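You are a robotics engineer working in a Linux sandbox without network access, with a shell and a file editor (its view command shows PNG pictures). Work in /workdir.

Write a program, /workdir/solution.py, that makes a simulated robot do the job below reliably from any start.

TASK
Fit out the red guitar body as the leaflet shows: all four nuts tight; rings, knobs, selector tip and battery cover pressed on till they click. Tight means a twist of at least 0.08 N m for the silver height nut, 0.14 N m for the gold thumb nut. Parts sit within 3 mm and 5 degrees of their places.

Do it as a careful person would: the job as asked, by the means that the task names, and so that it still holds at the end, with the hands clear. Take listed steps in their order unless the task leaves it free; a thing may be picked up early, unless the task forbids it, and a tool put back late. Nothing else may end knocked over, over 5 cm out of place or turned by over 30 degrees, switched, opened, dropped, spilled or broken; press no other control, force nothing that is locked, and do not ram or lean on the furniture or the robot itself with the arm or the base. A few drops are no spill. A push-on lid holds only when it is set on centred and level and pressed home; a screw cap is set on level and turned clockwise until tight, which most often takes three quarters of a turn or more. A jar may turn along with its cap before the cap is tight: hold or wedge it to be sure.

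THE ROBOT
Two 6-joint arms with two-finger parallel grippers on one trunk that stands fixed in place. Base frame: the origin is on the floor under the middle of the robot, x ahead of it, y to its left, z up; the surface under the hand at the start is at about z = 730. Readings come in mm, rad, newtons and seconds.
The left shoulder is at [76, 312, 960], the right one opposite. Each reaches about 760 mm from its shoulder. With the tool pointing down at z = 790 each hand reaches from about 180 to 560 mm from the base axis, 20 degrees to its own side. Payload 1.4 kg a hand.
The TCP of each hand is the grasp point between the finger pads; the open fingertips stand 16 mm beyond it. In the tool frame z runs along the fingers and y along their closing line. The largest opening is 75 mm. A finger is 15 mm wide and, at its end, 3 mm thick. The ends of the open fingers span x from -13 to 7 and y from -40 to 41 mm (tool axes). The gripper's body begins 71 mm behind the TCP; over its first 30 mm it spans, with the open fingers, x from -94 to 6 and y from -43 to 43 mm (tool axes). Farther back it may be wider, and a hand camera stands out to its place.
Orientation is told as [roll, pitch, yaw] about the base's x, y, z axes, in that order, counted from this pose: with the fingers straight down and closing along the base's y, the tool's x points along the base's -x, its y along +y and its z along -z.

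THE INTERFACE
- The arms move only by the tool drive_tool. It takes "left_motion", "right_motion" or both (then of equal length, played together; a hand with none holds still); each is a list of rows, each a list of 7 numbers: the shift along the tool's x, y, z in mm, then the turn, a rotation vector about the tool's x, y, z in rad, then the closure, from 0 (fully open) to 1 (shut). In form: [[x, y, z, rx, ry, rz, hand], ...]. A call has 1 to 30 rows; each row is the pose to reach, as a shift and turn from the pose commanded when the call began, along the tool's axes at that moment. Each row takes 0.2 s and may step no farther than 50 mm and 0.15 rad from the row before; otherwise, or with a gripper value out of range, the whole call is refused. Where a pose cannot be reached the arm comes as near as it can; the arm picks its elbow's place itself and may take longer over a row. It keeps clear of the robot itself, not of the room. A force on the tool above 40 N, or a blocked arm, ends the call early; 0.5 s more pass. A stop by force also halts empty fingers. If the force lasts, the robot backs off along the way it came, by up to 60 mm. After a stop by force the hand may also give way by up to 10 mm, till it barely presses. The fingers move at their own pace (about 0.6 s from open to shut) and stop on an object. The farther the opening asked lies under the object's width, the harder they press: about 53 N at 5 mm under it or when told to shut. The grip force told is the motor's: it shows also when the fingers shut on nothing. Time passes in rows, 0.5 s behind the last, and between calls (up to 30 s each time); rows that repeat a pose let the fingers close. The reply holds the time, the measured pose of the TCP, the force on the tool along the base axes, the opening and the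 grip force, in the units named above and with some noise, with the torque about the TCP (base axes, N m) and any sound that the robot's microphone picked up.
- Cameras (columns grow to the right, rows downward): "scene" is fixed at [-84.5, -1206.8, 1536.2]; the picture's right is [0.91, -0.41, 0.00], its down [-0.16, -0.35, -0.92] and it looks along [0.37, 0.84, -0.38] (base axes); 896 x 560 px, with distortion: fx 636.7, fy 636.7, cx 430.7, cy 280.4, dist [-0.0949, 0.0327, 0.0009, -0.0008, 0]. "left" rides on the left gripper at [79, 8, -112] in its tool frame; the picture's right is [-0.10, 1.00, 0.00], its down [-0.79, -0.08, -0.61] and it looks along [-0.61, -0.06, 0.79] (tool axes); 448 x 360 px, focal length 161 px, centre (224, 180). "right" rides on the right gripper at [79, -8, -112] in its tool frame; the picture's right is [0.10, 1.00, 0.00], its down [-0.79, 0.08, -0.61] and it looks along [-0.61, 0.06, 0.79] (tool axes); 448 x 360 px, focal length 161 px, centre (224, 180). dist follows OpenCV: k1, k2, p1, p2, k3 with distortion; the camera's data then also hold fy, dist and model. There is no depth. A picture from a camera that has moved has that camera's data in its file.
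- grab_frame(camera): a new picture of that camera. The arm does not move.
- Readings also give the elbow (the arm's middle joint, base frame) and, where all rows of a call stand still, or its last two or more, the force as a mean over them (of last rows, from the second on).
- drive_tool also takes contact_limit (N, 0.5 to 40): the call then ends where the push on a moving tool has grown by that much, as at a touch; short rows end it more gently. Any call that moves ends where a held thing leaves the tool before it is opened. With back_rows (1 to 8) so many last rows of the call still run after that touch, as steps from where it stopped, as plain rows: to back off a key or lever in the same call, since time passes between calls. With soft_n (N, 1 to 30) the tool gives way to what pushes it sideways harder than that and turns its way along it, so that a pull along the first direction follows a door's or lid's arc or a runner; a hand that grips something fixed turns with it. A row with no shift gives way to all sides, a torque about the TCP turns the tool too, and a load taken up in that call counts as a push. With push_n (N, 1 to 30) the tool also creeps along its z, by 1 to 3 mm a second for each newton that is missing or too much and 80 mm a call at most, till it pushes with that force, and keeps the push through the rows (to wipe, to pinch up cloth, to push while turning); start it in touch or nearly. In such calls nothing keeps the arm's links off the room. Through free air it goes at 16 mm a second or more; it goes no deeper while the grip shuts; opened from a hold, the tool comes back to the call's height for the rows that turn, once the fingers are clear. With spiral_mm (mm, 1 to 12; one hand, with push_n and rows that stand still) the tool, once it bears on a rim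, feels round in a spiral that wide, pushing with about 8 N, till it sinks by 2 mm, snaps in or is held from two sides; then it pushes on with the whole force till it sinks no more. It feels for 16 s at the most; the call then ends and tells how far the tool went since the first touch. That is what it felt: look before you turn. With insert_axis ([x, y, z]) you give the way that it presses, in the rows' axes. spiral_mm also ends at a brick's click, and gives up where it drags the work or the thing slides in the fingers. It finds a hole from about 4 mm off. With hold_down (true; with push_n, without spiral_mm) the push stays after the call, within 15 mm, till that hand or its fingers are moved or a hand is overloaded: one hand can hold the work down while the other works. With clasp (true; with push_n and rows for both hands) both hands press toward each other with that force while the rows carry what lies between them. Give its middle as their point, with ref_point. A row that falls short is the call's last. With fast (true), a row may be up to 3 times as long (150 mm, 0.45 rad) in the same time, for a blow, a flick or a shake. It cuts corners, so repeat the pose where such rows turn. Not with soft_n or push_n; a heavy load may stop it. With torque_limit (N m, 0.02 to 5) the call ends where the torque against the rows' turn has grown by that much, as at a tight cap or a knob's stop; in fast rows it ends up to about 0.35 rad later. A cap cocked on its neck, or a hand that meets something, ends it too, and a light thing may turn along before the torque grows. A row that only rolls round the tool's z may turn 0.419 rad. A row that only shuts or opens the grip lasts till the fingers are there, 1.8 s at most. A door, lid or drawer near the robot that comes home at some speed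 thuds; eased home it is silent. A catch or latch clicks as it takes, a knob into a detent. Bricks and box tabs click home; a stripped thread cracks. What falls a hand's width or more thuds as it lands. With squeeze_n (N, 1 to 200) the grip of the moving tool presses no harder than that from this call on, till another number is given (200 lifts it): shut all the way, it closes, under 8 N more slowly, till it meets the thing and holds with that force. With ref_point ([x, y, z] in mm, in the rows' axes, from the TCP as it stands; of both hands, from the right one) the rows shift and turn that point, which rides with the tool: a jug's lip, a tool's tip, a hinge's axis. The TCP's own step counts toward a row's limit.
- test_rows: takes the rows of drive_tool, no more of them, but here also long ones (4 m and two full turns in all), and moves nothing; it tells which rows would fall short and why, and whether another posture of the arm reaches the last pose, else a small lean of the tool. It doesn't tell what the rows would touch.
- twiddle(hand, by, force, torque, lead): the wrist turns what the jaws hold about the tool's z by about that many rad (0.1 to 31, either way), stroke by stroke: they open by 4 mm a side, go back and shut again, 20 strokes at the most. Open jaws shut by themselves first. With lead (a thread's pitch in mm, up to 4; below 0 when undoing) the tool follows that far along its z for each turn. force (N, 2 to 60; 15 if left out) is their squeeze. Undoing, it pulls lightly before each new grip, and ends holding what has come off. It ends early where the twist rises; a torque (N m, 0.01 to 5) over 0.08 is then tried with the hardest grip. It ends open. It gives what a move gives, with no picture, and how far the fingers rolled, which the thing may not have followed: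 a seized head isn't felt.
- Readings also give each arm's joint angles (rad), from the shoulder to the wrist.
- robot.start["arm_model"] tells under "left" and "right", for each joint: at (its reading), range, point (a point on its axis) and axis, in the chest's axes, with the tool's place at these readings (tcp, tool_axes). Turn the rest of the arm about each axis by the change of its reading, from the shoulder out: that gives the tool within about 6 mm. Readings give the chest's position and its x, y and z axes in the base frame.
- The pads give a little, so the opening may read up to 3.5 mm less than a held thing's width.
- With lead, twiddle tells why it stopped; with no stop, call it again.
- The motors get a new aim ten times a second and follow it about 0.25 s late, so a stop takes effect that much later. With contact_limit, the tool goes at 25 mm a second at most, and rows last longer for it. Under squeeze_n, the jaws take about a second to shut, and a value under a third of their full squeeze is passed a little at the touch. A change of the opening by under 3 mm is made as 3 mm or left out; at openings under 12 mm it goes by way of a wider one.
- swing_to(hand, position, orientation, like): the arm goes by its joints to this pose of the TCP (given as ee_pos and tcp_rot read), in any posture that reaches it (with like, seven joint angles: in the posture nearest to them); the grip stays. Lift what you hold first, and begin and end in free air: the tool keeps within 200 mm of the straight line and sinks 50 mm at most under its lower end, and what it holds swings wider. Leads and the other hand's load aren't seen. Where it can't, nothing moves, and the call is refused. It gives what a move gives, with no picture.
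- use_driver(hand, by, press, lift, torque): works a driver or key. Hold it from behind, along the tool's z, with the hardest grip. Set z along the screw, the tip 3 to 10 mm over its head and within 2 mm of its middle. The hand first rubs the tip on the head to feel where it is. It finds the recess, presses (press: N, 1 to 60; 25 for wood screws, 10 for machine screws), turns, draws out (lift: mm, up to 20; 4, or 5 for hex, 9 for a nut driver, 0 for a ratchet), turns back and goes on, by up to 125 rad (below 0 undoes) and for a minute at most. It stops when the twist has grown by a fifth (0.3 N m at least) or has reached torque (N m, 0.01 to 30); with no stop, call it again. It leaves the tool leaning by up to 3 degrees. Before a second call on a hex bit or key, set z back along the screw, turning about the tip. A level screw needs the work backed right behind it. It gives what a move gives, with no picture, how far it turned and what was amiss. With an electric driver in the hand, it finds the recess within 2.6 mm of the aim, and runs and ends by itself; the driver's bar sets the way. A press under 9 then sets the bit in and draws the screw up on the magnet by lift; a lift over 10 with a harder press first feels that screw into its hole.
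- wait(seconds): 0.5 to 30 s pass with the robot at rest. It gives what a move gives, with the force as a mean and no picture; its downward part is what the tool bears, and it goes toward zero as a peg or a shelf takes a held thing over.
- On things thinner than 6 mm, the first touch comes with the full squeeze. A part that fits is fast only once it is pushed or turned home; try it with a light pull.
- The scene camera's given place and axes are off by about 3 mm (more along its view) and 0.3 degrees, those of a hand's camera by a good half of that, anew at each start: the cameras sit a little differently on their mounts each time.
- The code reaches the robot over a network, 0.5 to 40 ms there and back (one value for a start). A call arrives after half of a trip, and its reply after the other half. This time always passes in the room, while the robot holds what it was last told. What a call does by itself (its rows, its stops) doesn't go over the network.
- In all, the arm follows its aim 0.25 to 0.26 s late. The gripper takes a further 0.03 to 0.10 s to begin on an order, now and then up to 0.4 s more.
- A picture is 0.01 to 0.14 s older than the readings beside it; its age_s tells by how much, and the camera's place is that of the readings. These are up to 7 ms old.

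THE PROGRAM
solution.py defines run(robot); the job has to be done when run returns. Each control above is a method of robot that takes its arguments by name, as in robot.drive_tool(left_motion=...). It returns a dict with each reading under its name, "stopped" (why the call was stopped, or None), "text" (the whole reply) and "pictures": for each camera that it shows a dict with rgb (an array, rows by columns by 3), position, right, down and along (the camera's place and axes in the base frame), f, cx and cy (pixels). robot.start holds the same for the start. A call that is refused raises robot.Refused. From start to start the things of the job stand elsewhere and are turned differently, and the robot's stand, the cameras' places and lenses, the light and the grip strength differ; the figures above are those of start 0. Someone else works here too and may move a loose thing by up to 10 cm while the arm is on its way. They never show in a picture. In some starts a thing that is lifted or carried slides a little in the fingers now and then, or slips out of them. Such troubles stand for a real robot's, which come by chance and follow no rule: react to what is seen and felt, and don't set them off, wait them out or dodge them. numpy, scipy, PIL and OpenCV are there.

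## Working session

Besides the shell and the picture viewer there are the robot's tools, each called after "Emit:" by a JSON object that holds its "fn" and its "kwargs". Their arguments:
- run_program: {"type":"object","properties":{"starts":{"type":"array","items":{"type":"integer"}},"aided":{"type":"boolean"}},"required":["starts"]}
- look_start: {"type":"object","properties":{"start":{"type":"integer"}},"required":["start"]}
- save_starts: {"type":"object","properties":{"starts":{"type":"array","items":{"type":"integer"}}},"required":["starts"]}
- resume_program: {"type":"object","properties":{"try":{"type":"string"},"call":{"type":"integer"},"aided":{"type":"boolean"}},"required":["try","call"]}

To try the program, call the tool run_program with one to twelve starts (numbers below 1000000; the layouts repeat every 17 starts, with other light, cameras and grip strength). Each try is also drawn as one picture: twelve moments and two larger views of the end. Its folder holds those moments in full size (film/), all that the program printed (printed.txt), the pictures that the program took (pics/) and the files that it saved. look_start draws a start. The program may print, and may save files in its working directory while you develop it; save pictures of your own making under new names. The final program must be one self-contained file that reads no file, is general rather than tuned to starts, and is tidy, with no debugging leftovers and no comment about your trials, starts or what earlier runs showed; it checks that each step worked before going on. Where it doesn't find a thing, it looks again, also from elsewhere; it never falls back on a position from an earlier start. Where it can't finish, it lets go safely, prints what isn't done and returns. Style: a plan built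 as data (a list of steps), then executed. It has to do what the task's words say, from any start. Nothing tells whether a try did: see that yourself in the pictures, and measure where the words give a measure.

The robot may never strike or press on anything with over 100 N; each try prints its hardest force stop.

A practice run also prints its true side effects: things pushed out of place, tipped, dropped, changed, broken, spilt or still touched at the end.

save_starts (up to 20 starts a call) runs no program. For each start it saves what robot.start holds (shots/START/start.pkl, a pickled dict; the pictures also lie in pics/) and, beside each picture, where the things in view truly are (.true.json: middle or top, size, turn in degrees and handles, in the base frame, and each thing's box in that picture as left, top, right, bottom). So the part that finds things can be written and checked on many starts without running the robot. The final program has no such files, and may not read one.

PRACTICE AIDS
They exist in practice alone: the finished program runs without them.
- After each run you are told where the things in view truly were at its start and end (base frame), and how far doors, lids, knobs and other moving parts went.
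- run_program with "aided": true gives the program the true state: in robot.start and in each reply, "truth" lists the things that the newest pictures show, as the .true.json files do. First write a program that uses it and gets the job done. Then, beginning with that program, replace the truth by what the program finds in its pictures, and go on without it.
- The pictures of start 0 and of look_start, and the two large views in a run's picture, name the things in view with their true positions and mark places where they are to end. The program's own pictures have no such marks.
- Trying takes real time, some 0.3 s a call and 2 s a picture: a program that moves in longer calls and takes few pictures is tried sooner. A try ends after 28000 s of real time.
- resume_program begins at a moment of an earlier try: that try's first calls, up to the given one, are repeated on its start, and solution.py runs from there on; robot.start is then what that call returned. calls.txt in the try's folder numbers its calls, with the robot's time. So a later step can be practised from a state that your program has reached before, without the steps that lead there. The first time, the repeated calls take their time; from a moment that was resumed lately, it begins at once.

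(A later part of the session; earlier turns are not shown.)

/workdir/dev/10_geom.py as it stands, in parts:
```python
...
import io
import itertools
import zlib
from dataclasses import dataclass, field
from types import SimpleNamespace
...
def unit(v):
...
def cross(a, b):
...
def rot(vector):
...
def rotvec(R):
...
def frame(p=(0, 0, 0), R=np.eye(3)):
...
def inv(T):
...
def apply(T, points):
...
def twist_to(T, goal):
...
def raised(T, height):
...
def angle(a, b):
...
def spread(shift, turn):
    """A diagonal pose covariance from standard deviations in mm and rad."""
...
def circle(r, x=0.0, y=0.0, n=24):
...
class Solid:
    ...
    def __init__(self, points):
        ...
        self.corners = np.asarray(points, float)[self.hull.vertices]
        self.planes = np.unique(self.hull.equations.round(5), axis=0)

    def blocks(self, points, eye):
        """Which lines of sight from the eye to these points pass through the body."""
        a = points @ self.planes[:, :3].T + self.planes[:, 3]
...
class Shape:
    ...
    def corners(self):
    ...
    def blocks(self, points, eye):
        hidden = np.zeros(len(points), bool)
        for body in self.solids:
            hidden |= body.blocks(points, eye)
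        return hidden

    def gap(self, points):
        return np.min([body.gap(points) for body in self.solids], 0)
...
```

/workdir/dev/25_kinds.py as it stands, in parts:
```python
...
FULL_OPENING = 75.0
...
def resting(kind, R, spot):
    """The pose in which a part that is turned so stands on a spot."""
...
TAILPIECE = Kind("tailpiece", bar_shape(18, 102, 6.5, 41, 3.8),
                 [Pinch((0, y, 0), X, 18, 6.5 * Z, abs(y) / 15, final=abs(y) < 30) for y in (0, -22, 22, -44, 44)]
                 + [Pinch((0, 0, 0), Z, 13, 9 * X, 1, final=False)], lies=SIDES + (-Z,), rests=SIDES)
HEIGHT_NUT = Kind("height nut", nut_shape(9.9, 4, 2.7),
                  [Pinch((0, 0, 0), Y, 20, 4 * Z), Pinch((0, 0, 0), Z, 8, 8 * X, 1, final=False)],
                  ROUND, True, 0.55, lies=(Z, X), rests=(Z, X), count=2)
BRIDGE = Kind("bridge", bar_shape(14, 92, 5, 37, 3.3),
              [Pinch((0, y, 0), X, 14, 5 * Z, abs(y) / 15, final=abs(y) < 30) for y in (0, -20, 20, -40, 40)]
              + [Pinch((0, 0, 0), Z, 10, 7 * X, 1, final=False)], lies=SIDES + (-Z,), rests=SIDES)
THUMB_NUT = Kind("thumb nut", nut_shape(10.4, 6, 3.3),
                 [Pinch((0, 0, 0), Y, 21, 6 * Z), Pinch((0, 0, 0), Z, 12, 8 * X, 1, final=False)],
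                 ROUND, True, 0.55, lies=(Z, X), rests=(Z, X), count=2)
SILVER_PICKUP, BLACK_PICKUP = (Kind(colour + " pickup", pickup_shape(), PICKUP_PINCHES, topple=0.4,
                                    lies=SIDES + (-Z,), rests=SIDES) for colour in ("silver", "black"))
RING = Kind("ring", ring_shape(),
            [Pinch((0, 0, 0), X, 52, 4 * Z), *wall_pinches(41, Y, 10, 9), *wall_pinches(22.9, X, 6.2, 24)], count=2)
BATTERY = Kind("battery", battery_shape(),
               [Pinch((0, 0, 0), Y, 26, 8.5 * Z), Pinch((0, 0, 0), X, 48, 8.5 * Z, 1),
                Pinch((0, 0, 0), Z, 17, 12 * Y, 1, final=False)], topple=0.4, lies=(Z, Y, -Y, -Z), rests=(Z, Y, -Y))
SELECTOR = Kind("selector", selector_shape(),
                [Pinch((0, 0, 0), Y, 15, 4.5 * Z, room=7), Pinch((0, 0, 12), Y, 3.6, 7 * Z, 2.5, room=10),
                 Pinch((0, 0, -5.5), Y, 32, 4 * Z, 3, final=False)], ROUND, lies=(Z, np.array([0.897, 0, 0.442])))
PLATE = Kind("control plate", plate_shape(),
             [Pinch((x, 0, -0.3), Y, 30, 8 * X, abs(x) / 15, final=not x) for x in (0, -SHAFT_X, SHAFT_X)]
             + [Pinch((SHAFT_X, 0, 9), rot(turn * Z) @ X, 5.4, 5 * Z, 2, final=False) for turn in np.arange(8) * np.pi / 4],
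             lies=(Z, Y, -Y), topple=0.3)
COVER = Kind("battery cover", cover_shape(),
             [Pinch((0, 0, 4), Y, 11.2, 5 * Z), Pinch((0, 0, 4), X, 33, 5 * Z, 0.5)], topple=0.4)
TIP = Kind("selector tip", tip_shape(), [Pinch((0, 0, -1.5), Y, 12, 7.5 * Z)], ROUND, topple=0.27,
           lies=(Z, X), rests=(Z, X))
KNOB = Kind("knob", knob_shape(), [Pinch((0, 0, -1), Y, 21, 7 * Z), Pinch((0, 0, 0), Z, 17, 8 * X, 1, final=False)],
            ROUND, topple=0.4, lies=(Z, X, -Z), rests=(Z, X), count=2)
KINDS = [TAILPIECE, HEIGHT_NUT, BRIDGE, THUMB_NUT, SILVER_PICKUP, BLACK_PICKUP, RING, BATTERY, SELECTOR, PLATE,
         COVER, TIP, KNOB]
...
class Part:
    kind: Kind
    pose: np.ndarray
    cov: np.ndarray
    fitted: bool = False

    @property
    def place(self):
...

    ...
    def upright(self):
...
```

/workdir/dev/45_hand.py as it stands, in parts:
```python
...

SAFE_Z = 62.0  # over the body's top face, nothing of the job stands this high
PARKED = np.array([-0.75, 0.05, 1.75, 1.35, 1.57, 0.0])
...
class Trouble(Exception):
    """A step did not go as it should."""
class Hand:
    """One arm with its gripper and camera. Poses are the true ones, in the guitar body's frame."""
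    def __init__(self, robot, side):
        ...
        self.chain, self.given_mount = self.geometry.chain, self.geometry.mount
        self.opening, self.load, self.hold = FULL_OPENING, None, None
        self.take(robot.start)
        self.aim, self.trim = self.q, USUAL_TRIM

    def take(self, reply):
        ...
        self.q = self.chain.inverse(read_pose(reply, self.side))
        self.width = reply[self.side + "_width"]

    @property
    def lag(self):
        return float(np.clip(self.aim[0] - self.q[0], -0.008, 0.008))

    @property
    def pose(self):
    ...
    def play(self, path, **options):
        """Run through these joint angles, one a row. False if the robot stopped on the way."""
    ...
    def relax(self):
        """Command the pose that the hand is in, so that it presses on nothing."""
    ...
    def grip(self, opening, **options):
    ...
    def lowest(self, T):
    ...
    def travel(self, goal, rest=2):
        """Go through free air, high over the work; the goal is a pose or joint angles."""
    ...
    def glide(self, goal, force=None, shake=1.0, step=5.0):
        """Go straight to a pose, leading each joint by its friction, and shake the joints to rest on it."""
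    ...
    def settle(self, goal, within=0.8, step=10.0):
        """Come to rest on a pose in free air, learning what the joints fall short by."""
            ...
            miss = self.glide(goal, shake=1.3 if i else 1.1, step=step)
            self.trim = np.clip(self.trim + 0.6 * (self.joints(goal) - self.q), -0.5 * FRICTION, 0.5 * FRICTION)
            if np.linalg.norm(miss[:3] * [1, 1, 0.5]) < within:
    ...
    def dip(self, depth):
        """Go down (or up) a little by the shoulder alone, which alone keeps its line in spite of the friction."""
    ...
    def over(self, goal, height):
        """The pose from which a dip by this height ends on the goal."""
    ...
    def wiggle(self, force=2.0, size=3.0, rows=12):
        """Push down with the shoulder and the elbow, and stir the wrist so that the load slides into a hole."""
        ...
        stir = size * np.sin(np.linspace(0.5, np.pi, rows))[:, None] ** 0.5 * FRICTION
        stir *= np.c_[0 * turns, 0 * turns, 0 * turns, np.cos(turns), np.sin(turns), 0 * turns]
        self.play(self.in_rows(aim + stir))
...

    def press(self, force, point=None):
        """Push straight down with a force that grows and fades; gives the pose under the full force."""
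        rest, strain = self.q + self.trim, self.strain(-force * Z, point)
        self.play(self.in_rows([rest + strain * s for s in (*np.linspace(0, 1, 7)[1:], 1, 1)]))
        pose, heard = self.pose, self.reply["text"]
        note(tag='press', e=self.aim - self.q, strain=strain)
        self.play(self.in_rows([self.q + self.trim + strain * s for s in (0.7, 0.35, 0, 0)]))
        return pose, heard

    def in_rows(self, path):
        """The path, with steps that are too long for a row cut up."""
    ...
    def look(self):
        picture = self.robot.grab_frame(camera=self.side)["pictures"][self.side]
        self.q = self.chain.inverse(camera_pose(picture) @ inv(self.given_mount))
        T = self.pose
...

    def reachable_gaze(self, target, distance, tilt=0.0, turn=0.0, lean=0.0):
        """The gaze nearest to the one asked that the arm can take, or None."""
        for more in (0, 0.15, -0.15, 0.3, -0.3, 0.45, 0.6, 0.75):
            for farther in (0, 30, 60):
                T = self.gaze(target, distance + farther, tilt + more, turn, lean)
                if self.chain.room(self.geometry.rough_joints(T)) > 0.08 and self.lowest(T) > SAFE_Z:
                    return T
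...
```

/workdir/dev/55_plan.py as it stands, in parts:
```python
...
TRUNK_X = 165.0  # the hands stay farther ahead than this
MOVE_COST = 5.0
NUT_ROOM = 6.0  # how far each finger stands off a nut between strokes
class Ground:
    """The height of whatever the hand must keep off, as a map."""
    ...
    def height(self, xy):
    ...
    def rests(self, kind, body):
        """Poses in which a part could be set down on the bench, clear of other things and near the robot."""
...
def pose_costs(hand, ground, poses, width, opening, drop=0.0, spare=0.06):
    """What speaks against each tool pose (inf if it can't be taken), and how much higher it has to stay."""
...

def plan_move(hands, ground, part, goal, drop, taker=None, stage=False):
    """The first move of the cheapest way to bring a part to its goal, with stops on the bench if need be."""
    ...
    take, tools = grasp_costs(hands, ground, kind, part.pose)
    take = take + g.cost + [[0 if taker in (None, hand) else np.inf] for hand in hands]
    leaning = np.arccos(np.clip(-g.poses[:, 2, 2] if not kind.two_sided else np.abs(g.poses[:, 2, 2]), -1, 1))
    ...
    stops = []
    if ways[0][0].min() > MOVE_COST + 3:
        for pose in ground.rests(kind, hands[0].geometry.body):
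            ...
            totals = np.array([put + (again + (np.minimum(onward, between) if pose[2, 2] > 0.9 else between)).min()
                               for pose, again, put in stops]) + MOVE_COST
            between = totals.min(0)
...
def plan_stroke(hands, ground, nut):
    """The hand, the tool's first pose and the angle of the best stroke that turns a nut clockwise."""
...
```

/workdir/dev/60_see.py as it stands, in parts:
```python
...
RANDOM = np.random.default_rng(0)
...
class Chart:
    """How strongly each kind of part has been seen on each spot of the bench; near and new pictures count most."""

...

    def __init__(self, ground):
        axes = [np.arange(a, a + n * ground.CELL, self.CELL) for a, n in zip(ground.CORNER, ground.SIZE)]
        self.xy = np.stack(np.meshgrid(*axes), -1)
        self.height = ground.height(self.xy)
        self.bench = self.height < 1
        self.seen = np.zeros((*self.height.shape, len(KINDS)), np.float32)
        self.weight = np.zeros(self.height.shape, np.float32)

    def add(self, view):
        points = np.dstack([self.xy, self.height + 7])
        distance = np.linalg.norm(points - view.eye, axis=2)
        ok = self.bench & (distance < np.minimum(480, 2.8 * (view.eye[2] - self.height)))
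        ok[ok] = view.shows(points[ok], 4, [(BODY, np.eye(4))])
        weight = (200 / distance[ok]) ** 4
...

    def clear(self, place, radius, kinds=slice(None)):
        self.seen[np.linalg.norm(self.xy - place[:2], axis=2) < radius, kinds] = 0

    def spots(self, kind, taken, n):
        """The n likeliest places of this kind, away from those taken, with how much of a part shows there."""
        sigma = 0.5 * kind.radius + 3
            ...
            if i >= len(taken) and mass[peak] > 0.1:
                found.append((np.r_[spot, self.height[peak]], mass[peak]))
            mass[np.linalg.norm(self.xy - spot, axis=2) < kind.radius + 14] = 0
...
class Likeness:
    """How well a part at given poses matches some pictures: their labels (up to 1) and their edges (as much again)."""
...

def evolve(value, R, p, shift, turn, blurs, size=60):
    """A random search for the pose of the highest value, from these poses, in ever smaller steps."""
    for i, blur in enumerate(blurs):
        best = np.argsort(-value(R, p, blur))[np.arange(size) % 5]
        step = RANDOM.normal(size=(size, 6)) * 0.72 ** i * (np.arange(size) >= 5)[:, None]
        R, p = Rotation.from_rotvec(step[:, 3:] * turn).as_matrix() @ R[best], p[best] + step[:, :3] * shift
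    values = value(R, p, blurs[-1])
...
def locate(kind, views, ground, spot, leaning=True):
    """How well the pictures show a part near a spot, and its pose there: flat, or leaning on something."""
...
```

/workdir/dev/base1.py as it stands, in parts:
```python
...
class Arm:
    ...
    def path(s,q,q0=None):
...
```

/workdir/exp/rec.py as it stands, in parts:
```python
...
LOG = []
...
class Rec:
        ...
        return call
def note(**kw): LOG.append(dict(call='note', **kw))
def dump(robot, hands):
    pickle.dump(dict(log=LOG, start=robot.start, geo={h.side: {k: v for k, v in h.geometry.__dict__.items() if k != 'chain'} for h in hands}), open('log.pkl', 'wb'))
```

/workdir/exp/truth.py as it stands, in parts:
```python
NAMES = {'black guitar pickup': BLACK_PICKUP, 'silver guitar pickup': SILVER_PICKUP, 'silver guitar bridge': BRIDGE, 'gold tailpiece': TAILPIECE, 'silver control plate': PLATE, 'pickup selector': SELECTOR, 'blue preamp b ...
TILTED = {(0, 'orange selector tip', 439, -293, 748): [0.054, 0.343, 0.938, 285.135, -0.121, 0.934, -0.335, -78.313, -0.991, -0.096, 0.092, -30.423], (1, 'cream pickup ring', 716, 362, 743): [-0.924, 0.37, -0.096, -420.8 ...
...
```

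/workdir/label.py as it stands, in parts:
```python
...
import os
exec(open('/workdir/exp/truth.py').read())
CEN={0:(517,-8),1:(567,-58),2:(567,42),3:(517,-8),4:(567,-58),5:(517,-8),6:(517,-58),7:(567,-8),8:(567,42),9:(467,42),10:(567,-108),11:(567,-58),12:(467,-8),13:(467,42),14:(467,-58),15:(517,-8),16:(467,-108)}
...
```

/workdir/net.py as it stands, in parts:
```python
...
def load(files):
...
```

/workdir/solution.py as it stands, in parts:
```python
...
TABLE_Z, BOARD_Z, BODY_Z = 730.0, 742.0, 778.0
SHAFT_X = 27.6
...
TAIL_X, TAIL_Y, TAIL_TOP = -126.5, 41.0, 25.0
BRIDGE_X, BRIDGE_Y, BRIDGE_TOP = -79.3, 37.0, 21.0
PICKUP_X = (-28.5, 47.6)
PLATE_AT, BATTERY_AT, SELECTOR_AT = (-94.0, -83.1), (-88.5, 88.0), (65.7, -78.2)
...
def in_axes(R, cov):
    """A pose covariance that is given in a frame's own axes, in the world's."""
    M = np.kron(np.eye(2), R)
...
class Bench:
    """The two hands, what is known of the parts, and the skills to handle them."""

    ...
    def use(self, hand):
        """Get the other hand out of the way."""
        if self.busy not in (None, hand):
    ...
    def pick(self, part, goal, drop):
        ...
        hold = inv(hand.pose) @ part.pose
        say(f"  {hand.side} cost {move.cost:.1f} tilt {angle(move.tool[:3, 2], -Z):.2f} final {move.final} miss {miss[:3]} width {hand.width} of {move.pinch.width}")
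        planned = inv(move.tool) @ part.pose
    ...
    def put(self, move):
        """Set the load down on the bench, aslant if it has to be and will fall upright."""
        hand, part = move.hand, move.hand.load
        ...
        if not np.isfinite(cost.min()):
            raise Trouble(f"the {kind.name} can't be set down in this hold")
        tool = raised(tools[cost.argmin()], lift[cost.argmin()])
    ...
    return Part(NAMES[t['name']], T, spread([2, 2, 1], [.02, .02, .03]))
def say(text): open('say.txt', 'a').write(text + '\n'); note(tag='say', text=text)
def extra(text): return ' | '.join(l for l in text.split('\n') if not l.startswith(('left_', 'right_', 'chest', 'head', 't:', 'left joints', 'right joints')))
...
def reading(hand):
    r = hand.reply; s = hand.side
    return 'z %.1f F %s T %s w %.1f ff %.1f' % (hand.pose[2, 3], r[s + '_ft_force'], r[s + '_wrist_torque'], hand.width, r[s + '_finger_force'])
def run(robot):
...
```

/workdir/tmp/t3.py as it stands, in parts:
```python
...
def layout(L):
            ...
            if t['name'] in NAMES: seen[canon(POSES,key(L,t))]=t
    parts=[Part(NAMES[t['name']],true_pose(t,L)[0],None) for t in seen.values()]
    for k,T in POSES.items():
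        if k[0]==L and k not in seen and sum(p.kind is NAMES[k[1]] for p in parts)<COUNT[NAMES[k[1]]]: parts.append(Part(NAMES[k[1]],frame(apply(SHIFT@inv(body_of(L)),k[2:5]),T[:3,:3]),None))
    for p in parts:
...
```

```bash
cd /workdir; df -h . | tail -1
python3 - <<'E'
def sub(f,*pairs):
    s=open(f).read()
    for a,b in zip(pairs[::2],pairs[1::2]):
        assert s.count(a)==1,(f,a,s.count(a)); s=s.replace(a,b)
    open(f,'w').write(s)
open('tmp/sub.py','w').write('''def sub(f,*pairs):
    f='/workdir/'+f; s=open(f).read()
    for a,b in zip(pairs[::2],pairs[1::2]):
        assert s.count(a)==1,(f,a,s.count(a)); s=s.replace(a,b)
    open(f,'w').write(s)
def between(f,a,b,new):
    f='/workdir/'+f; s=open(f).read(); assert s.count(a)==1,(f,a,s.count(a)); i=s.index(a); j=s.index(b,i) if b else len(s)
    open(f,'w').write(s[:i]+new+s[j:])
''')
sub('dev/10_geom.py','''        hidden = np.zeros(len(points), bool)
        for body in self.solids:
            hidden |= body.blocks(points, eye)
        return hidden
''','''        hidden = np.zeros(len(points), bool)
        for body in self.solids:
            near = np.linalg.norm(cross(unit(points - eye), body.middle - eye), axis=1) < body.radius
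            hidden[near] |= body.blocks(points[near], eye)
        return hidden
''','''        self.planes = np.unique(self.hull.equations.round(5), axis=0)
''','''        self.planes = np.unique(self.hull.equations.round(5), axis=0)
        self.middle = self.corners.mean(0)
        self.radius = np.linalg.norm(self.corners - self.middle, axis=1).max()
''')
sub('dev/25_kinds.py','''    pose: np.ndarray
    cov: np.ndarray
    fitted: bool = False
''','''    pose: np.ndarray
    seen_at: float = np.inf  # from how far its pose was found
    fitted: bool = False
''')
sub('dev/60_see.py','''    def add(self, view):
''','''    def add(self, view, screens):
''','''view.shows(points[ok], 4, [(BODY, np.eye(4))])''','''view.shows(points[ok], 4, screens)''',
'''    def __init__(self, ground):
''','''    def __init__(self, ground, body):
''','''        self.bench = self.height < 1
''','''        self.bench = (self.height < 1) & (self.xy @ body[0, :2] + body[0, 3] > TRUNK_X + 40)
''','''    def clear(self, place, radius, kinds=slice(None)):
        self.seen[np.linalg.norm(self.xy - place[:2], axis=2) < radius, kinds] = 0
''','''    def forget(self, kind, place, radius):
        near = np.linalg.norm(self.xy - place[:2], axis=2) < radius
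        self.seen[near, KINDS.index(kind)], self.weight[near] = 0, np.minimum(self.weight[near], 0.1)
''','found.append((np.r_[spot, self.height[peak]], mass[peak]))','found.append(np.r_[spot, self.height[peak]])',
'away from those taken, with how much of a part shows there."""','away from those that are taken."""')
sub('dev/45_hand.py','SAFE_Z = 62.0','SAFE_Z = 56.0',
'''FULL_OPENING, None, None
''','''FULL_OPENING, None, None
        self.clicks = 0
''','''        self.width = reply[self.side + "_width"]
''','''        self.width = reply[self.side + "_width"]
        self.listen(reply)

    def listen(self, reply):
        self.clicks += bool(re.search("heard:.*(snap|click)", reply.get("text", "")))
        note(tag="text", text=extra(reply.get("text", "")))
''','''-0.5 * FRICTION, 0.5 * FRICTION)''','''-FRICTION, FRICTION)''',
'''        picture = self.robot.grab_frame(camera=self.side)["pictures"][self.side]
''','''        reply = self.robot.grab_frame(camera=self.side)
        picture = reply["pictures"][self.side]
        self.listen(reply)
''',
'''    def press(self, force, point=None):
        """Push straight down with a force that grows and fades; gives the pose under the full force."""
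        rest, strain = self.q + self.trim, self.strain(-force * Z, point)
        self.play(self.in_rows([rest + strain * s for s in (*np.linspace(0, 1, 7)[1:], 1, 1)]))
        pose, heard = self.pose, self.reply["text"]
        note(tag='press', e=self.aim - self.q, strain=strain)
        self.play(self.in_rows([self.q + self.trim + strain * s for s in (0.7, 0.35, 0, 0)]))
        return pose, heard
''','''    def press(self, force, point=None):
        """Push straight down with a force that grows and fades."""
        rest, strain = self.q + self.trim, self.strain(-force * Z, point)
        if self.play(self.in_rows([rest + strain * s for s in (*np.linspace(0, 1, 7)[1:], 1, 1)])):
            say(f"    press {force} {reading(self)}")
            self.play(self.in_rows([rest + strain * s for s in (0.7, 0.35, 0, 0)]))
''',
'''np.c_[0 * turns, 0 * turns, 0 * turns, np.cos(turns), np.sin(turns), 0 * turns]''','''np.c_[np.zeros((rows, 3)), np.cos(turns), np.sin(turns), 0.7 * np.cos(1.6 * turns)]''',
'''    def reachable_gaze(self, target, distance, tilt=0.0, turn=0.0, lean=0.0):
''','''    def reachable_gaze(self, target, distance, tilt=0.0, turn=0.0, lean=0.0, floor=SAFE_Z):
''','self.lowest(T) > SAFE_Z:','self.lowest(T) > floor:','for farther in (0, 30, 60):','for farther in (0, 25, 50, 80):')
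sub('dev/10_geom.py','import itertools\n','import itertools\nimport re\n')
sub('dev/55_plan.py','def plan_move(hands, ground, part, goal, drop, taker=None, stage=False):','def plan_move(hands, ground, part, goal, drop, taker=None, move_cost=MOVE_COST, stage=False):',
'ways[0][0].min() > MOVE_COST + 3','ways[0][0].min() > move_cost + 3','in stops]) + MOVE_COST','in stops]) + move_cost',
'''    take = take + g.cost + [[0 if taker in (None, hand) else np.inf] for hand in hands]''','''    take = take + g.cost + [[0 if taker in (None, hand) else 3] for hand in hands]''')
E
cat > dev/70_act.py <<'E'


# ---------------------------------------------------------------- handling the parts

HOVER = 42.0  # how far over a grasp the hand takes its last look
NUT_TURNS = 6  # from the first thread to the stop
NUT_SQUEEZE = 40
SIDE_VIEWS = ((-30, 0, 230, 0.3, 0.9, 0), (-60, 0, 210, 0.1, 1.5, 0.3), (0, -30, 210, 0.6, 0.4, -0.3),
              (-40, 0, 200, 0, -0.5, 0.3), (-30, 0, 220, 0.4, -1.4, -0.1), (-60, -20, 190, 0.7, -0.3, 0.1))
SURVEY = ((0, -190), (220, -140), (430, -140), (430, 90), (240, 90), (60, 140))  # mirrored for the left hand


def in_axes(R, cov):
    """A pose covariance that is given in a frame's own axes, in the world's."""
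    M = np.kron(np.eye(2), R)
    return M @ cov @ M.T


def apart(a, b, lever=50.0):
    """How far two poses differ, with turns counted at this lever."""
    return np.linalg.norm(twist_to(a, b) * np.repeat([1, lever], 3))


class Bench:
    """The two hands, what is known of the parts, and the skills to handle them."""

    def __init__(self, robot):
        self.hands = [Hand(robot, side) for side in ("left", "right")]
        self.parts, self.pockets, self.busy, self.chart = [], dict(POCKETS), None, None
        self.bare = Ground([])

    def ground(self, *without):
        return Ground([part for part in self.parts if part not in without])

    def use(self, hand):
        """Get the other hand out of the way."""
        if self.busy not in (None, hand):
            self.busy.travel(PARKED, 0)
        self.busy = hand

    # Looking

    def marks(self):
        return [(shape, np.eye(4)) for shape in (*self.pockets.values(), BOARD_EDGE, POSTS)]

    def fitted_shapes(self, *without):
        return [(part.kind.shape, part.pose) for part in self.parts if part.fitted and part not in without]

    def look(self, hand):
        """A picture whose camera pose is put right by the body's marks."""
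        view = hand.look()
        own = len(view.screens)
        view.screens += self.fitted_shapes() + ([(hand.load.kind.shape, view.tool @ hand.hold)] if hand.load else [])
        learn_from(hand, view, self.marks())
        del view.screens[own:]
        return view

    def watch(self, hand):
        """Look, and bring the list of the loose parts in line with what is seen."""
        view = self.look(hand)
        self.chart.add(view, [(BODY, np.eye(4)), *self.fitted_shapes()])
        earlier, self.parts = self.parts, [part for part in self.parts if part.fitted]
        for kind in KINDS:
            taken = [part.place for part in self.parts if part.kind is kind]
            for spot in self.chart.spots(kind, taken, kind.count - len(taken)):
                same = [part for part in earlier if part.kind is kind and part not in self.parts
                        and np.linalg.norm((part.place - spot)[:2]) < 14 + 0.3 * kind.radius]
                part = same[0] if same else Part(kind, resting(kind, np.eye(3), spot))
                distance = np.linalg.norm(view.eye - spot)
                if distance < min(0.75 * part.seen_at, 330) and view.shows(spot[None] + 7 * Z, 12)[0]:
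                    part.pose, part.seen_at = locate(kind, [view], self.bare, spot, False)[1], distance
                self.parts.append(part)
        return view

    def watch_spot(self, hand, target, distance, *angles, floor=SAFE_Z):
        goal = hand.reachable_gaze(np.array(target, float), distance, *angles, floor=floor)
        if goal is None:
            return None
        self.use(hand)
        hand.travel(goal, 4)
        return self.watch(hand)

    def survey(self, hand, turn=0.0):
        for x, y in SURVEY:
            self.watch_spot(hand, (-hand.chain.mirror * x, y, BOARD_Z - BODY_Z), 240, 0.1, turn)

    def start_up(self):
        """Let each arm learn where it truly is over the body, and find the parts."""
        for hand in sorted(self.hands, key=lambda hand: hand.q[0]):
            hand.travel(PARKED, 0)
        for hand in self.hands:
            self.use(hand)
            hand.relax()
            hand.geometry.fit_mount([hand.robot.start["pictures"][hand.side]], FULL_OPENING)
            find_body(hand, self.marks())
            self.chart = self.chart or Chart(self.bare, hand.geometry.body)
            for x, y, *how in SIDE_VIEWS:
                self.watch_spot(hand, (x, y, 0), *how)
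            self.survey(hand)

    def nearest_hand(self, place):
        return min(self.hands, key=lambda hand: np.linalg.norm(apply(hand.geometry.body, place) - hand.chain.shoulder)
                   - 60 * (hand is self.busy))

    def find(self, kind, near=None):
        """A loose part of this kind; if none is known, the bench is searched again from other sides."""
        for turn in (0.9, -0.9, 0.0, None):
            loose = [part for part in self.parts if part.kind is kind and not part.fitted]
            if loose:
                return loose[0] if near is None else min(loose, key=lambda part: np.linalg.norm(part.place - near))
            if turn is not None:
                say(f"  searching for the {kind.name}")
                self.chart.weight *= 0.1
                for hand in sorted(self.hands, key=lambda hand: hand is not self.busy):
                    hand.opening = FULL_OPENING
                    self.watch_spot(hand, (-40, 0, 0), 220, 0.1, turn)
                    self.survey(hand, turn)
        raise Trouble(f"no {kind.name} was found")

    # Taking and setting down

    def sight(self, kind, goal, drop, near, **options):
        """Look at a loose part from two sides and hover over it; gives the part and the move that takes it."""
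        views, taker, hover = [], None, None
        for attempt in range(10):
            part = self.find(kind, near)
            ground, near = self.ground(part), part.place
            if views and part.seen_at == 0:
                move = plan_move(self.hands, ground, part, goal, drop, taker, **options)
                if move is None:
                    raise Trouble(f"no way was found to take the {kind.name}")
                if hover is not None and move.hand is taker and apart(hover, raised(move.tool, HOVER)) < 20:
                    return part, move
                views, taker = views[-2:] if taker is move.hand else [], move.hand
                hover = raised(move.tool, HOVER) if views else None
            else:
                views, hover = [], None
                taker = self.nearest_hand(near)
            if hover is None:
                taker.opening = FULL_OPENING
                view = self.watch_spot(taker, near, 175, 0.0, (0.8, -0.8, 0.0)[attempt % 3], floor=near[2] + 45)
            else:
                taker.opening = move.pinch.opening
                taker.travel(hover, 3)
                view = self.watch(taker)
            if view is None:
                self.chart.forget(kind, near, kind.radius + 20)
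                self.parts.remove(part)
            elif part in self.parts:
                views.append(view)
                score, part.pose = locate(kind, views, Ground([p for p in self.parts if p is not part]), near)
                scores = [Likeness(kind, [v], near)(part.pose[None, :3, :3], part.place[None], 0.5)[0] for v in views]
                part.seen_at = 0 if min(scores) > 0.15 and min(scores) > 0.3 * max(scores) else 200
                say(f"  seen {np.round(scores, 2).tolist()} {part.place} T{np.degrees(angle(part.pose[:3, 2], Z)):.0f} {against_truth(taker, part)}")
        raise Trouble(f"the {kind.name} was not made out")

    def pick(self, part, move):
        hand = move.hand
        hand.opening = move.pinch.opening
        hand.settle(raised(move.tool, 18), 1.5)
        miss = hand.glide(move.tool)
        if np.linalg.norm(miss[:3]) > 2:
            miss = hand.glide(move.tool, shake=1.4)
        say(f"  {hand.side} cost {move.cost:.1f} tilt {np.degrees(angle(move.tool[:3, 2], -Z)):.0f} final {move.final} miss {miss[:3]}")
        if np.linalg.norm(miss[:3]) > 4:
            raise Trouble(f"the fingers did not get round the {part.kind.name}")
        hand.grip(0, squeeze_n=200)
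        say(f"  width {hand.width} of {move.pinch.width}")
        if not -3.6 < hand.width - move.pinch.width < 2.5 or hand.width < 1:
            hand.grip(move.pinch.opening)
            raise Trouble(f"the {part.kind.name} did not lie between the fingers as planned")
        hand.load, hand.hold = part, inv(move.tool) @ part.pose
        hand.hold[::2, 3] = (inv(hand.pose) @ part.pose)[::2, 3]
        self.chart.forget(part.kind, part.place, part.kind.radius + 25)
        hand.glide(raised(hand.pose, 35), shake=0, step=8)
        self.refit_load(hand, self.look(hand))

    def refit_load(self, hand, view):
        """Bring the hold up to date with a picture; gives how far the load has moved in the fingers."""
        part, start, R = hand.load, view.tool @ hand.hold, view.tool[:3, :3]
        sight = unit(start[:3, 3] - view.eye)
        cov = in_axes(R, spread([1.2, 0.5, 1.2], [0.01, 0.02, 0.015]))
        cov[:3, :3] -= 0.9 * np.outer(cov[:3, :3] @ sight, cov[:3, :3] @ sight) / (sight @ cov[:3, :3] @ sight)
        result = fit([view], part.kind.shape, start, cov, (4, 3, 2))
        likeness = Likeness(part.kind, [view], start[:3, 3])
        value = likeness(result.pose[None, :3, :3], result.pose[None, :3, 3], 0.5)[0]
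        steps = RANDOM.normal(size=(300, 3))
        slid = evolve(likeness, Rotation.from_rotvec(steps[:, :1] * 0.15 * R[:, 1]).as_matrix() @ start[:3, :3],
                      start[:3, 3] + steps[:, 1:2] * 4 * Z, 1.5 * Z, 0.06 * R[:, 1], (1.2, 1.2, 0.5, 0.5, 0.5), along=True)
        other = fit([view], part.kind.shape, slid, cov, (2, 2))
        gain = likeness(other.pose[None, :3, :3], other.pose[None, :3, 3], 0.5)[0] - value
        if gain > 0.15 and other.score > result.score + 0.08:
            result = other
        moved = apart(start, result.pose, part.kind.radius)
        note(tag="load", twist=twist_to(hand.hold, inv(view.tool) @ result.pose), score=result.score, pose=result.pose, view=view.pose, kind=part.kind.name)
        if result.score > 0.3:
            hand.hold = inv(view.tool) @ result.pose
        part.pose = view.tool @ hand.hold
        say(f"    load {result.score:.2f} value {value:.2f} gain {gain:.2f} moved {moved:.1f} {against_truth(hand, part)}")
        return moved

    def put(self, hand, target, opening):
        """Set the load down on the bench, aslant if it has to be and will fall upright."""
        part = hand.load
        kind, ground = part.kind, self.ground(part)
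        spot = np.r_[target[:2, 3], ground.height(target[:2, 3])]
        slants = np.linspace(-1, 1, 17) * kind.topple * (target[2, 2] > 0.9)
        turns = [target @ alike @ frame(R=rot(slant * hand.hold[1, :3])) for slant in slants for alike in kind.alike]
        tools = np.array([resting(kind, T[:3, :3], spot) for T in turns]) @ inv(hand.hold)
        cost, lift = pose_costs(hand, ground, tools, hand.width, opening, 4, 0.02)
        cost += 5 * np.abs(slants).repeat(len(kind.alike))
        if not np.isfinite(cost.min()):
            raise Trouble(f"the {kind.name} can't be set down in this hold")
        tool = raised(tools[cost.argmin()], lift[cost.argmin()])
        hand.travel(raised(tool, 25), 1)
        miss = hand.glide(tool)
        say(f"  put at {spot} tilt {np.degrees(angle(tool[:3, 2], -Z)):.0f} slant {np.degrees(slants[cost.argmin() // len(kind.alike)]):.0f} lift {lift[cost.argmin()]:.1f} miss {miss[:3]}")
        self.let_go(hand, opening)
        self.parts.remove(part)
        self.watch(hand)
        return spot

    def let_go(self, hand, opening):
        part = hand.load
        for wider in (hand.width + 4, opening):
            hand.grip(min(wider, opening))
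        part.pose, hand.load = hand.pose @ hand.hold, None
        hand.glide(raised(hand.pose, HOVER), shake=0, step=8)

    def fetch(self, kind, goal, drop):
        """Take a part of this kind in a hold in which it can be fitted, setting it down between holds if need be."""
        near = None
        for moves in range(7):
            part, move = self.sight(kind, goal, drop, near, move_cost=MOVE_COST * (1 + moves))
            self.pick(part, move)
            if move.final:
                return move
            near = self.put(move.hand, move.target, move.pinch.opening)
        raise Trouble(f"no good hold of the {kind.name} was found")

    def recover(self):
        """After a trouble, rise clear, and set a part that is still held down on the bench."""
        hand = self.busy
        if hand is None:
            return
        hand.relax()
        if hand.load and hand.width < 1:
            say("  lost the load")
            self.parts.remove(hand.load)
            hand.load = None
        place = hand.pose[:3, 3]
        with contextlib.suppress(Trouble):
            hand.glide(raised(hand.pose, max(SAFE_Z - hand.lowest(hand.pose), 5)), shake=0)
        if hand.load:
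            self.refit_load(hand, self.look(hand))
            targets = self.ground(hand.load).rests(hand.load.kind, hand.geometry.body)
            for target in sorted(targets, key=lambda T: np.linalg.norm(T[:3, 3] - place) - 300 * T[2, 2]):
                with contextlib.suppress(Trouble):
                    if hand.load:
                        self.put(hand, target, min(hand.width + 16, FULL_OPENING))
        elif self.chart:
            hand.opening = FULL_OPENING
            self.watch_spot(hand, [*place[:2], BOARD_Z - BODY_Z], 230)

    # Fitting

    def refit_base(self, hand, view, part):
        cov = spread([1.0, 1.0, 0.3], [0.003, 0.003, 0.02]) + hand.geometry.doubt(view.q, view.lag, part.place)
        screens = self.fitted_shapes(part) + [(hand.load.kind.shape, view.tool @ hand.hold), (BODY, np.eye(4))]
        result = fit([view], part.kind.shape, part.pose, cov, (3, 2, 2), screens=screens)
        note(tag="fit", score=result.score, pose=result.pose, view=view.pose, kind=part.kind.name)
        say(f"    base {result.score:.2f} {result.pose[:3, 3]}")
        return result.pose if result.score > 0.4 else part.pose

    def insert(self, hand, step, base, opening):
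        """Bring the load over its place and dab it on the rim, each time where the hole most likely is, till it sinks in."""
        part = hand.load
        tools = step.goal(base) @ part.kind.alike @ inv(hand.hold)
        cost, lift = pose_costs(hand, self.ground(part), tools, hand.width, opening, step.drop + 2, 0.02)
        if not np.isfinite(cost.min()):
            raise Trouble(f"the {part.kind.name} can't be brought to its place in this hold")
        tool, lift = tools[cost.argmin()], lift[cost.argmin()]
        goal = tool @ hand.hold
        say(f"  fitting at tilt {np.degrees(angle(tool[:3, 2], -Z)):.0f} lift {lift:.1f}")

        def aim():
            view = self.look(hand)
            moved = self.refit_load(hand, view)
            shift = self.refit_base(hand, view, base) @ inv(base.pose) if base else np.eye(4)
            place = frame(apply(shift, goal[:3, 3]), rot(rotvec(shift[:3, :3])[2] * Z) @ goal[:3, :3])
            return hand.pose @ inv(view.tool) @ place @ inv(hand.hold), moved

        top, enough = step.entry, min(0.6 * step.entry, 5.0)
        hand.travel(raised(tool, top + 22), 3)
        hand.settle(raised(aim()[0], top + 9), 2)
        grid = np.stack(np.meshgrid(*[np.arange(-5, 5.1, 0.25)] * 2), -1)
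        far = (grid ** 2).sum(-1)
        belief = fresh = np.exp(-far / (2 * 1.1 ** 2)) + 0.05 * np.exp(-far / (2 * 2.5 ** 2))
        for attempt in range(14):
            tool, moved = aim()
            belief = fresh if moved > 2.5 else belief
            feeling = attempt == 0 and step.entry < 6
            offset = grid.reshape(-1, 2)[cv2.GaussianBlur(belief, (0, 0), 3).argmax()]
            if feeling:
                offset = 4.5 * unit(tool[:2, 1])
            landed, now = self.dab(hand, tool, offset, top, 1 if feeling else 4)
            say(f"  dab {attempt} aim {offset} top {top:.1f} landed {landed} now {now}")
            if now[2] < top - enough and not feeling:
                return self.sink(hand, tool, lift)
            belief = belief * (1 - 0.85 * np.exp(-(((grid - landed[:2]) ** 2).sum(-1) / 1.2 ** 2) ** 2))
            top = now[2] if feeling else max(top, min(now[2], top + 2))
            hand.glide(raised(hand.pose, top + 7 - now[2]), shake=0)
        raise Trouble(f"the {part.kind.name} did not go in")

    def dab(self, hand, tool, offset, top, stirs):
        """Come down on one spot and stir; gives where the tool landed and where it got to, from its goal."""
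        hand.settle(hand.over(frame(tool[:3, 3] + [*offset, top], tool[:3, :3]), 5), 1.2)
        hand.dip(hand.pose[2, 3] - tool[2, 3] - top + 2.5)
        landed = now = twist_to(tool, hand.pose)[:3]
        for _ in range(stirs):
            before = now[2]
            hand.wiggle()
            now = twist_to(tool, hand.pose)[:3]
            if now[2] < top - 6 or before - now[2] < 0.7:
                break
        return landed, now

    def sink(self, hand, tool, lift):
        """Lower a load that has entered its hole, as far as the fingers can follow."""
        goal = frame([*hand.pose[:2, 3], tool[2, 3] + lift], tool[:3, :3])
        left = hand.glide(raised(goal, -1.5))[2] - 1.5 if hand.pose[2, 3] > goal[2, 3] + 2 else 0
        for force in (2, 4, 6, 8):
            say(f"  sink left {left:.1f} {reading(hand)}")
            if left < 1.5:
                break
            hand.wiggle(force, 4)
            left = hand.pose[2, 3] - goal[2, 3]
        if left > 4:
            raise Trouble(f"the {hand.load.kind.name} stuck on its way in")

    def press_home(self, hand, clicks):
        for force in (12, 18, 24, 30, 36):
            if hand.clicks == clicks:
                hand.press(force)
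        if hand.clicks == clicks:
            raise Trouble(f"the {hand.load.kind.name} did not click")

    def tighten(self, nut, rise):
        """Screw a nut down, stroke by stroke, till the pads twice slip on it; it stands so far over its seat."""
        plan = plan_stroke(self.hands, self.ground(nut), nut)
        if plan is None:
            raise Trouble(f"no way was found to turn the {nut.kind.name}")
        hand, tool, turn = plan
        width, turned, slips = nut.kind.pinches[0].width, 0.0, 0
        self.use(hand)
        hand.opening = width + 2 * NUT_ROOM
        hand.travel(raised(tool, HOVER), 3)
        view = self.look(hand)
        centre = apply(hand.pose @ inv(view.tool), nut.place)
        tool = frame(centre - nut.place) @ tool
        say(f"  strokes {hand.side} tilt {np.degrees(angle(tool[:3, 2], -Z)):.0f} turn {np.degrees(turn):.0f}")
        while turned < 2 * np.pi * (NUT_TURNS + 3):
            start = raised(tool, rise * max(0, 1 - (turned + turn / 2) / (2 * np.pi * NUT_TURNS)))
            hand.settle(raised(start, 12), 2.5)
            miss = hand.glide(start)
            hand.grip(0, squeeze_n=NUT_SQUEEZE)
            if abs(hand.width - width + 1) > 2.6:
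                hand.grip(width + 2 * NUT_ROOM, squeeze_n=200)
                raise Trouble(f"the {nut.kind.name} was not between the fingers")
            hand.circle(start, centre, -turn, 2.0)
            lag, strained, gripped = hand.aim - hand.q, hand.q, hand.width
            torque = hand.reply[hand.side + "_wrist_torque"]
            hand.grip(width + 2 * NUT_ROOM, squeeze_n=200)
            spring = abs(hand.q[5] - strained[5])
            turned += turn
            say(f"    turned {turned / 2 / np.pi:.2f} miss {miss[:3]} w {gripped} lag {(lag * 1e3).round()} spring {spring * 1e3:.0f} Tz {torque[2]} {truth_only(hand, nut)}")
            slips = slips + 1 if spring > 0.03 and turned > 2 * np.pi * (NUT_TURNS - 0.5) else 0
            end = frame(centre, rot(-turn * Z)) @ frame(-centre) @ raised(start, 18)
            hand.glide(end, shake=0, step=8)
            if slips == 2:
                return hand.glide(raised(end, HOVER - 18), shake=0, step=10)
            hand.circle(end, centre, turn)
        raise Trouble(f"the {nut.kind.name} did not come tight")
E
cat > dev/80_job.py <<'E'


# ---------------------------------------------------------------- the job


@dataclass(eq=False)
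class Step:
    """One part of the leaflet, and how it goes on."""
    number: int  # of the leaflet's picture
    kind: Kind
    seat: tuple  # the part's middle when it is home
    entry: float  # how far over its seat, or its first thread, it meets the rim
    drop: float = 2.0  # how far over its seat it may be let go
    thread: float = 0.0  # how far it is screwed down
    clicks: bool = False
    on: Kind = None  # the fitted part that it goes onto and is lined up with
    covers: str = None  # the pocket that it hides

    def goal(self, base=None):
        """Where the part goes in; on a base, it follows that one's play."""
        pose = frame(np.add(self.seat, self.thread * Z))
        return pose if base is None else base.pose @ inv(base.seat) @ pose


PLAN = [
    Step(2, TAILPIECE, (TAIL_X, 0, 9), 22.5, drop=6),
    Step(2, HEIGHT_NUT, (BRIDGE_X, BRIDGE_Y, 6), 14.5, thread=5),
    Step(2, HEIGHT_NUT, (BRIDGE_X, -BRIDGE_Y, 6), 14.5, thread=5),
    Step(3, BRIDGE, (BRIDGE_X, 0, 15), 11.5, drop=4),
    Step(3, THUMB_NUT, (TAIL_X, TAIL_Y, 22), 3.2, drop=0, thread=6),
    Step(3, THUMB_NUT, (TAIL_X, -TAIL_Y, 22), 3.2, drop=0, thread=6),
    Step(4, SILVER_PICKUP, (PICKUP_X[0], 0, -1), 14, drop=6, covers="silver pickup"),
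    Step(4, BLACK_PICKUP, (PICKUP_X[1], 0, -1), 14, drop=6, covers="black pickup"),
    Step(5, RING, (PICKUP_X[0], 0, 4), 11.6, drop=0, clicks=True, on=SILVER_PICKUP),
    Step(5, RING, (PICKUP_X[1], 0, 4), 11.6, drop=0, clicks=True, on=BLACK_PICKUP),
    Step(6, BATTERY, (*BATTERY_AT, -14), 22.5, drop=16),
    Step(6, SELECTOR, (*SELECTOR_AT, 5), 16, drop=5, covers="selector"),
    Step(6, PLATE, (*PLATE_AT, 2), 14.5, drop=5, covers="plate"),
    Step(7, COVER, (*BATTERY_AT, 5), 4, drop=0, clicks=True, covers="battery"),
    Step(7, TIP, (*SELECTOR_AT, 24), 11, drop=0, clicks=True, on=SELECTOR),
    Step(7, KNOB, (PLATE_AT[0] + SHAFT_X, PLATE_AT[1], 15), 12, drop=0, clicks=True, on=PLATE),
    Step(7, KNOB, (PLATE_AT[0] - SHAFT_X, PLATE_AT[1], 15), 12, drop=0, clicks=True, on=PLATE),
]
TRIES = 4


def fit_part(bench, step):
    """Fetch a part and put it in its place; gives the part."""
    base = next((part for part in bench.parts if part.fitted and part.kind is step.on), None)
    move = bench.fetch(step.kind, step.goal(base), step.drop)
    hand, part, clicks = move.hand, move.hand.load, move.hand.clicks
    bench.insert(hand, step, base, move.pinch.opening)
    if step.clicks:
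        bench.press_home(hand, clicks)
    bench.let_go(hand, move.pinch.opening)
    part.pose, part.seat, part.fitted = raised(step.goal(base), -step.thread), frame(step.seat), True
    view = bench.look(hand)
    result = fit([view], step.kind.shape, raised(part.pose, step.thread), spread([1, 1, 0.3], [0.003, 0.003, 0.02]),
                 (3, 2, 2), screens=bench.fitted_shapes(part) + [(BODY, np.eye(4))])
    note(tag="fit", score=result.score, pose=result.pose, view=view.pose, kind=part.kind.name)
    say(f"  in place {result.score:.2f} {result.pose[:3, 3]} {truth_only(hand, part)}")
    if result.score > 0.4 and not step.thread:
        part.pose = frame([*result.pose[:2, 3], step.seat[2]], rot(rotvec(result.pose[:3, :3])[2] * Z))
    bench.pockets.pop(step.covers, None)
    return part


def do_step(bench, step):
    """Carry one step out, with new tries after troubles; gives the last trouble if it stays undone."""
    part = None
    for _ in range(TRIES):
        try:
            part = part or fit_part(bench, step)
            if step.thread:
                bench.tighten(part, step.thread)
            return None
        except Trouble as error:
            trouble = error
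            say(f"  TROUBLE {error} | {extra(bench.busy.reply['text'])}")
            with contextlib.suppress(Trouble):
                bench.recover()
    return trouble


def run(robot):
    bench, left = Bench(robot), list(PLAN)
    try:
        bench.start_up()
        say(known_parts(bench))
        for step in PLAN:
            say(f"{step.kind.name} t {robot.t:.0f} call {robot.n} real {time.time() - T0:.0f} cpu {time.process_time():.0f}")
            if step.on and step.on in [other.kind for other in left]:
                continue
            trouble = do_step(bench, step)
            if trouble:
                print(f"Leaflet step {step.number}: {trouble}.")
            else:
                left.remove(step)
    except Trouble as trouble:
        print(f"Stopped: {trouble}.")
    for hand in sorted(bench.hands, key=lambda hand: hand is not bench.busy):
        with contextlib.suppress(Trouble):
            hand.travel(PARKED)
    print("Not done: " + ", ".join(step.kind.name for step in left) if left else "The guitar is fitted out.")
E
cat > exp/full.py <<'E'
T0 = time.time(); real_run = run; BENCH = []
_init = Bench.__init__
def _new(self, robot): _init(self, robot); BENCH.append(self)
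Bench.__init__ = _new
NAMES = {'black guitar pickup': BLACK_PICKUP, 'silver guitar pickup': SILVER_PICKUP, 'silver guitar bridge': BRIDGE, 'gold tailpiece': TAILPIECE}
def say(text): open('say.txt', 'a').write(text + '\n'); note(tag='say', text=text)
def extra(text): return ' | '.join(l for l in text.split('\n') if not l.startswith(('left_', 'right_', 'chest', 'head', 't:', 'left joints', 'right joints', 'truth')))[:300]
def reading(hand):
    r = hand.reply; s = hand.side
    return 'z %.1f F %s w %.1f' % (hand.pose[2, 3], r[s + '_ft_force'], hand.width)
def _true(hand, part):
    b = hand.geometry.body; B = frame([1.35, .9, 0]) @ inv(frame([467 + 50 * round((b[0, 3] - 467) / 50), 42 + 50 * round((b[1, 3] - 42) / 50), 778], rot(-np.pi / 2 * Z)))
    ts = [(apply(B, t['centre']), t) for t in hand.robot.truth or [] if NAMES.get(t['name']) is part.kind]
    return min(ts, key=lambda a: np.linalg.norm(a[0] - part.place)) if ts else (None, None)
def against_truth(hand, part):
    p, t = _true(hand, part)
    return '' if t is None else 'err %s trueT %s' % (part.place - p, t.get('tilt'))
def truth_only(hand, part):
    if not hand.robot.start.get('truth'): return ''
    p, t = _true(hand, part)
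    return '' if t is None else 'true %s yaw %s T %s' % (p, t['yaw'], t.get('tilt'))
def known_parts(bench):
    seen = {}
    for e in LOG:
        for t in (e.get('reply') or {}).get('truth') or []: seen[(t['name'], tuple(np.round(np.array(t['centre']) / 8)))] = t
    h = bench.hands[0]; keep = h.robot.truth; h.robot.truth = list(seen.values()); out = []
    for p in bench.parts:
        q, t = _true(h, p)
        if t is not None and np.linalg.norm(q - p.place) > 8: out.append('%s off %.0f' % (p.kind.name, np.linalg.norm(q - p.place)))
    h.robot.truth = keep
    return 'body %s known %d %s' % (h.geometry.body[:2, 3], len(bench.parts), out)
def run(robot):
    robot = Rec(robot)
    try: real_run(robot)
    except Exception: say(traceback.format_exc()); print('CRASH')
    say('end t %.0f call %d real %.0f cpu %.0f' % (robot.t, robot.n, time.time() - T0, time.process_time()))
    dump(robot, BENCH[0].hands)
E
python3 - <<'E'
import sys; sys.path.insert(0,'tmp')
from sub import *
line=open('exp/truth.py').readline()
between('exp/full.py',"NAMES = {","def say(",line)
sub('dev/60_see.py','''def evolve(value, R, p, shift, turn, blurs, size=60):
    """A random search for the pose of the highest value, from these poses, in ever smaller steps."""
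''','''def evolve(value, R, p, shift, turn, blurs, size=60, along=False):
    """A random search for the pose of the highest value, from these poses, in ever smaller steps.

    shift and turn are the first steps' sizes along each axis, or their directions if along is set.
    """
''','''        R, p = Rotation.from_rotvec(step[:, 3:] * turn)''','''        step = step[:, [0, 0, 0, 3, 3, 3]] if along else step
        R, p = Rotation.from_rotvec(step[:, 3:] * turn)''')
sub('dev/25_kinds.py','''    fitted: bool = False
''','''    fitted: bool = False
    seat: np.ndarray = None  # where a fitted part would be without any play
''')
sub('exp/rec.py',"def note(**kw): LOG.append(dict(call='note', **kw))","def note(**kw):\n    if kw.get('tag') == 'text':\n        if 'heard' in kw['text']: say('    ' + kw['text'][kw['text'].index('heard'):][:60])\n    else: LOG.append(dict(call='note', **kw))")
E
cat > b.sh <<'E'
#!/bin/bash
cd /workdir && python3 build.py exp/rec.py exp/full.py ${1:+exp/$1.py} && python3 -c "exec(open('solution.py').read())"
E
cat >> lib.py <<'E'
say=note=lambda *a,**k:None
extra=reading=lambda *a:''
E
sed -i 's/,None) for t in seen/) for t in seen/; s/T\[:3,:3\]),None))/T[:3,:3])))/' tmp/t3.py
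./b.sh && timeout 500 ./r.sh tmp/t3.py 0 1 4 10 9 | cut -c1-420
```

```text
/dev/vda        252G  4.2G   78G   6% /
L0 (517, -8) 21 moves 25s: tai l7;nut l0 [l7/180];nut l14 [l30/105];bri l22;nut l0 [l0/180];nut l7 [l30/135];pic l22;pic l30;rin l37;rin l30;bat r0 l30;sel r0;pla r22;cov r29 l30;tip r2 r37 r0;kno r22;kno r29
L1 (567, -58) 25 moves 66s: tai l22;nut l14 [l30/119];nut l45 [r52/90];bri l30;nut l23 l0 [l30/135];nut l29 [l45/105];pic l37;pic r22;rin l46 r30;rin l30 r22;bat r14 l45;sel r44;pla r45 l7;cov r7 l45;tip r8 r37 r0;kno r22;kno r7
L4 (567, -58) 18 moves 51s: tai l22;nut l14 [l30/119];nut l37 [r52/90];bri NONE[724  11 735] T0;nut l0 [l30/135];nut l29 [l45/105];pic l37;pic l0 r22;rin l37;rin l52;bat l45;sel r0;pla r22;cov r30 l45;tip r35 r0;kno NONE[ 737 -301  740] T87;kno r7
L10 (567, -108) 19 moves 79s: tai l29;nut l29 [r30/119];nut l22 r37 [r45/90];bri l37;nut l14 [l30/119];nut l37 [l52/90];pic l44;pic l0 r15;rin l41 r22;rin l30 r15;bat NONE[ 390 -342  751] T0;sel r0;pla r25 r14;cov NONE[ 653 -530  748] T8;tip NONE[ 402 -236  748] T87;kno r44;kno r0
L9 (467, 42) 21 moves 34s: tai l0;nut l0 [l0/180];nut l0 [l7/180];bri l0;nut l11 l0 [l0/180];nut l29 [l7/180];pic l0;pic l15;rin l22;rin l12 l15;bat r0 l0;sel r0;pla r12 l0;cov r11 l7;tip NONE[ 455 -225  748] T85;kno l7;kno r0
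```

```bash
cd /workdir; cat >> exp/full.py <<'E'
_do_step = do_step
def do_step(bench, step):
    try: return _do_step(bench, step)
    except Exception:
        say('  BUG ' + traceback.format_exc()[-500:]); bench.recover(); return 'bug'
E
tail -3 tmp/net2.log; ./b.sh
```

```text
15000 1196s loss 0.2214 up 0.129 [0.99 0.74 0.3  0.52 0.51 0.71 0.74 0.61 0.8  0.52 0.37 0.09 0.49 0.58]
20000 1619s loss 0.2132 up 0.184 [0.99 0.69 0.43 0.62 0.5  0.75 0.85 0.73 0.82 0.47 0.57 0.07 0.56 0.55]
25000 2013s loss 0.2222 up 0.169 [0.99 0.79 0.37 0.53 0.53 0.71 0.76 0.68 0.59 0.45 0.61 0.1  0.55 0.49]
```

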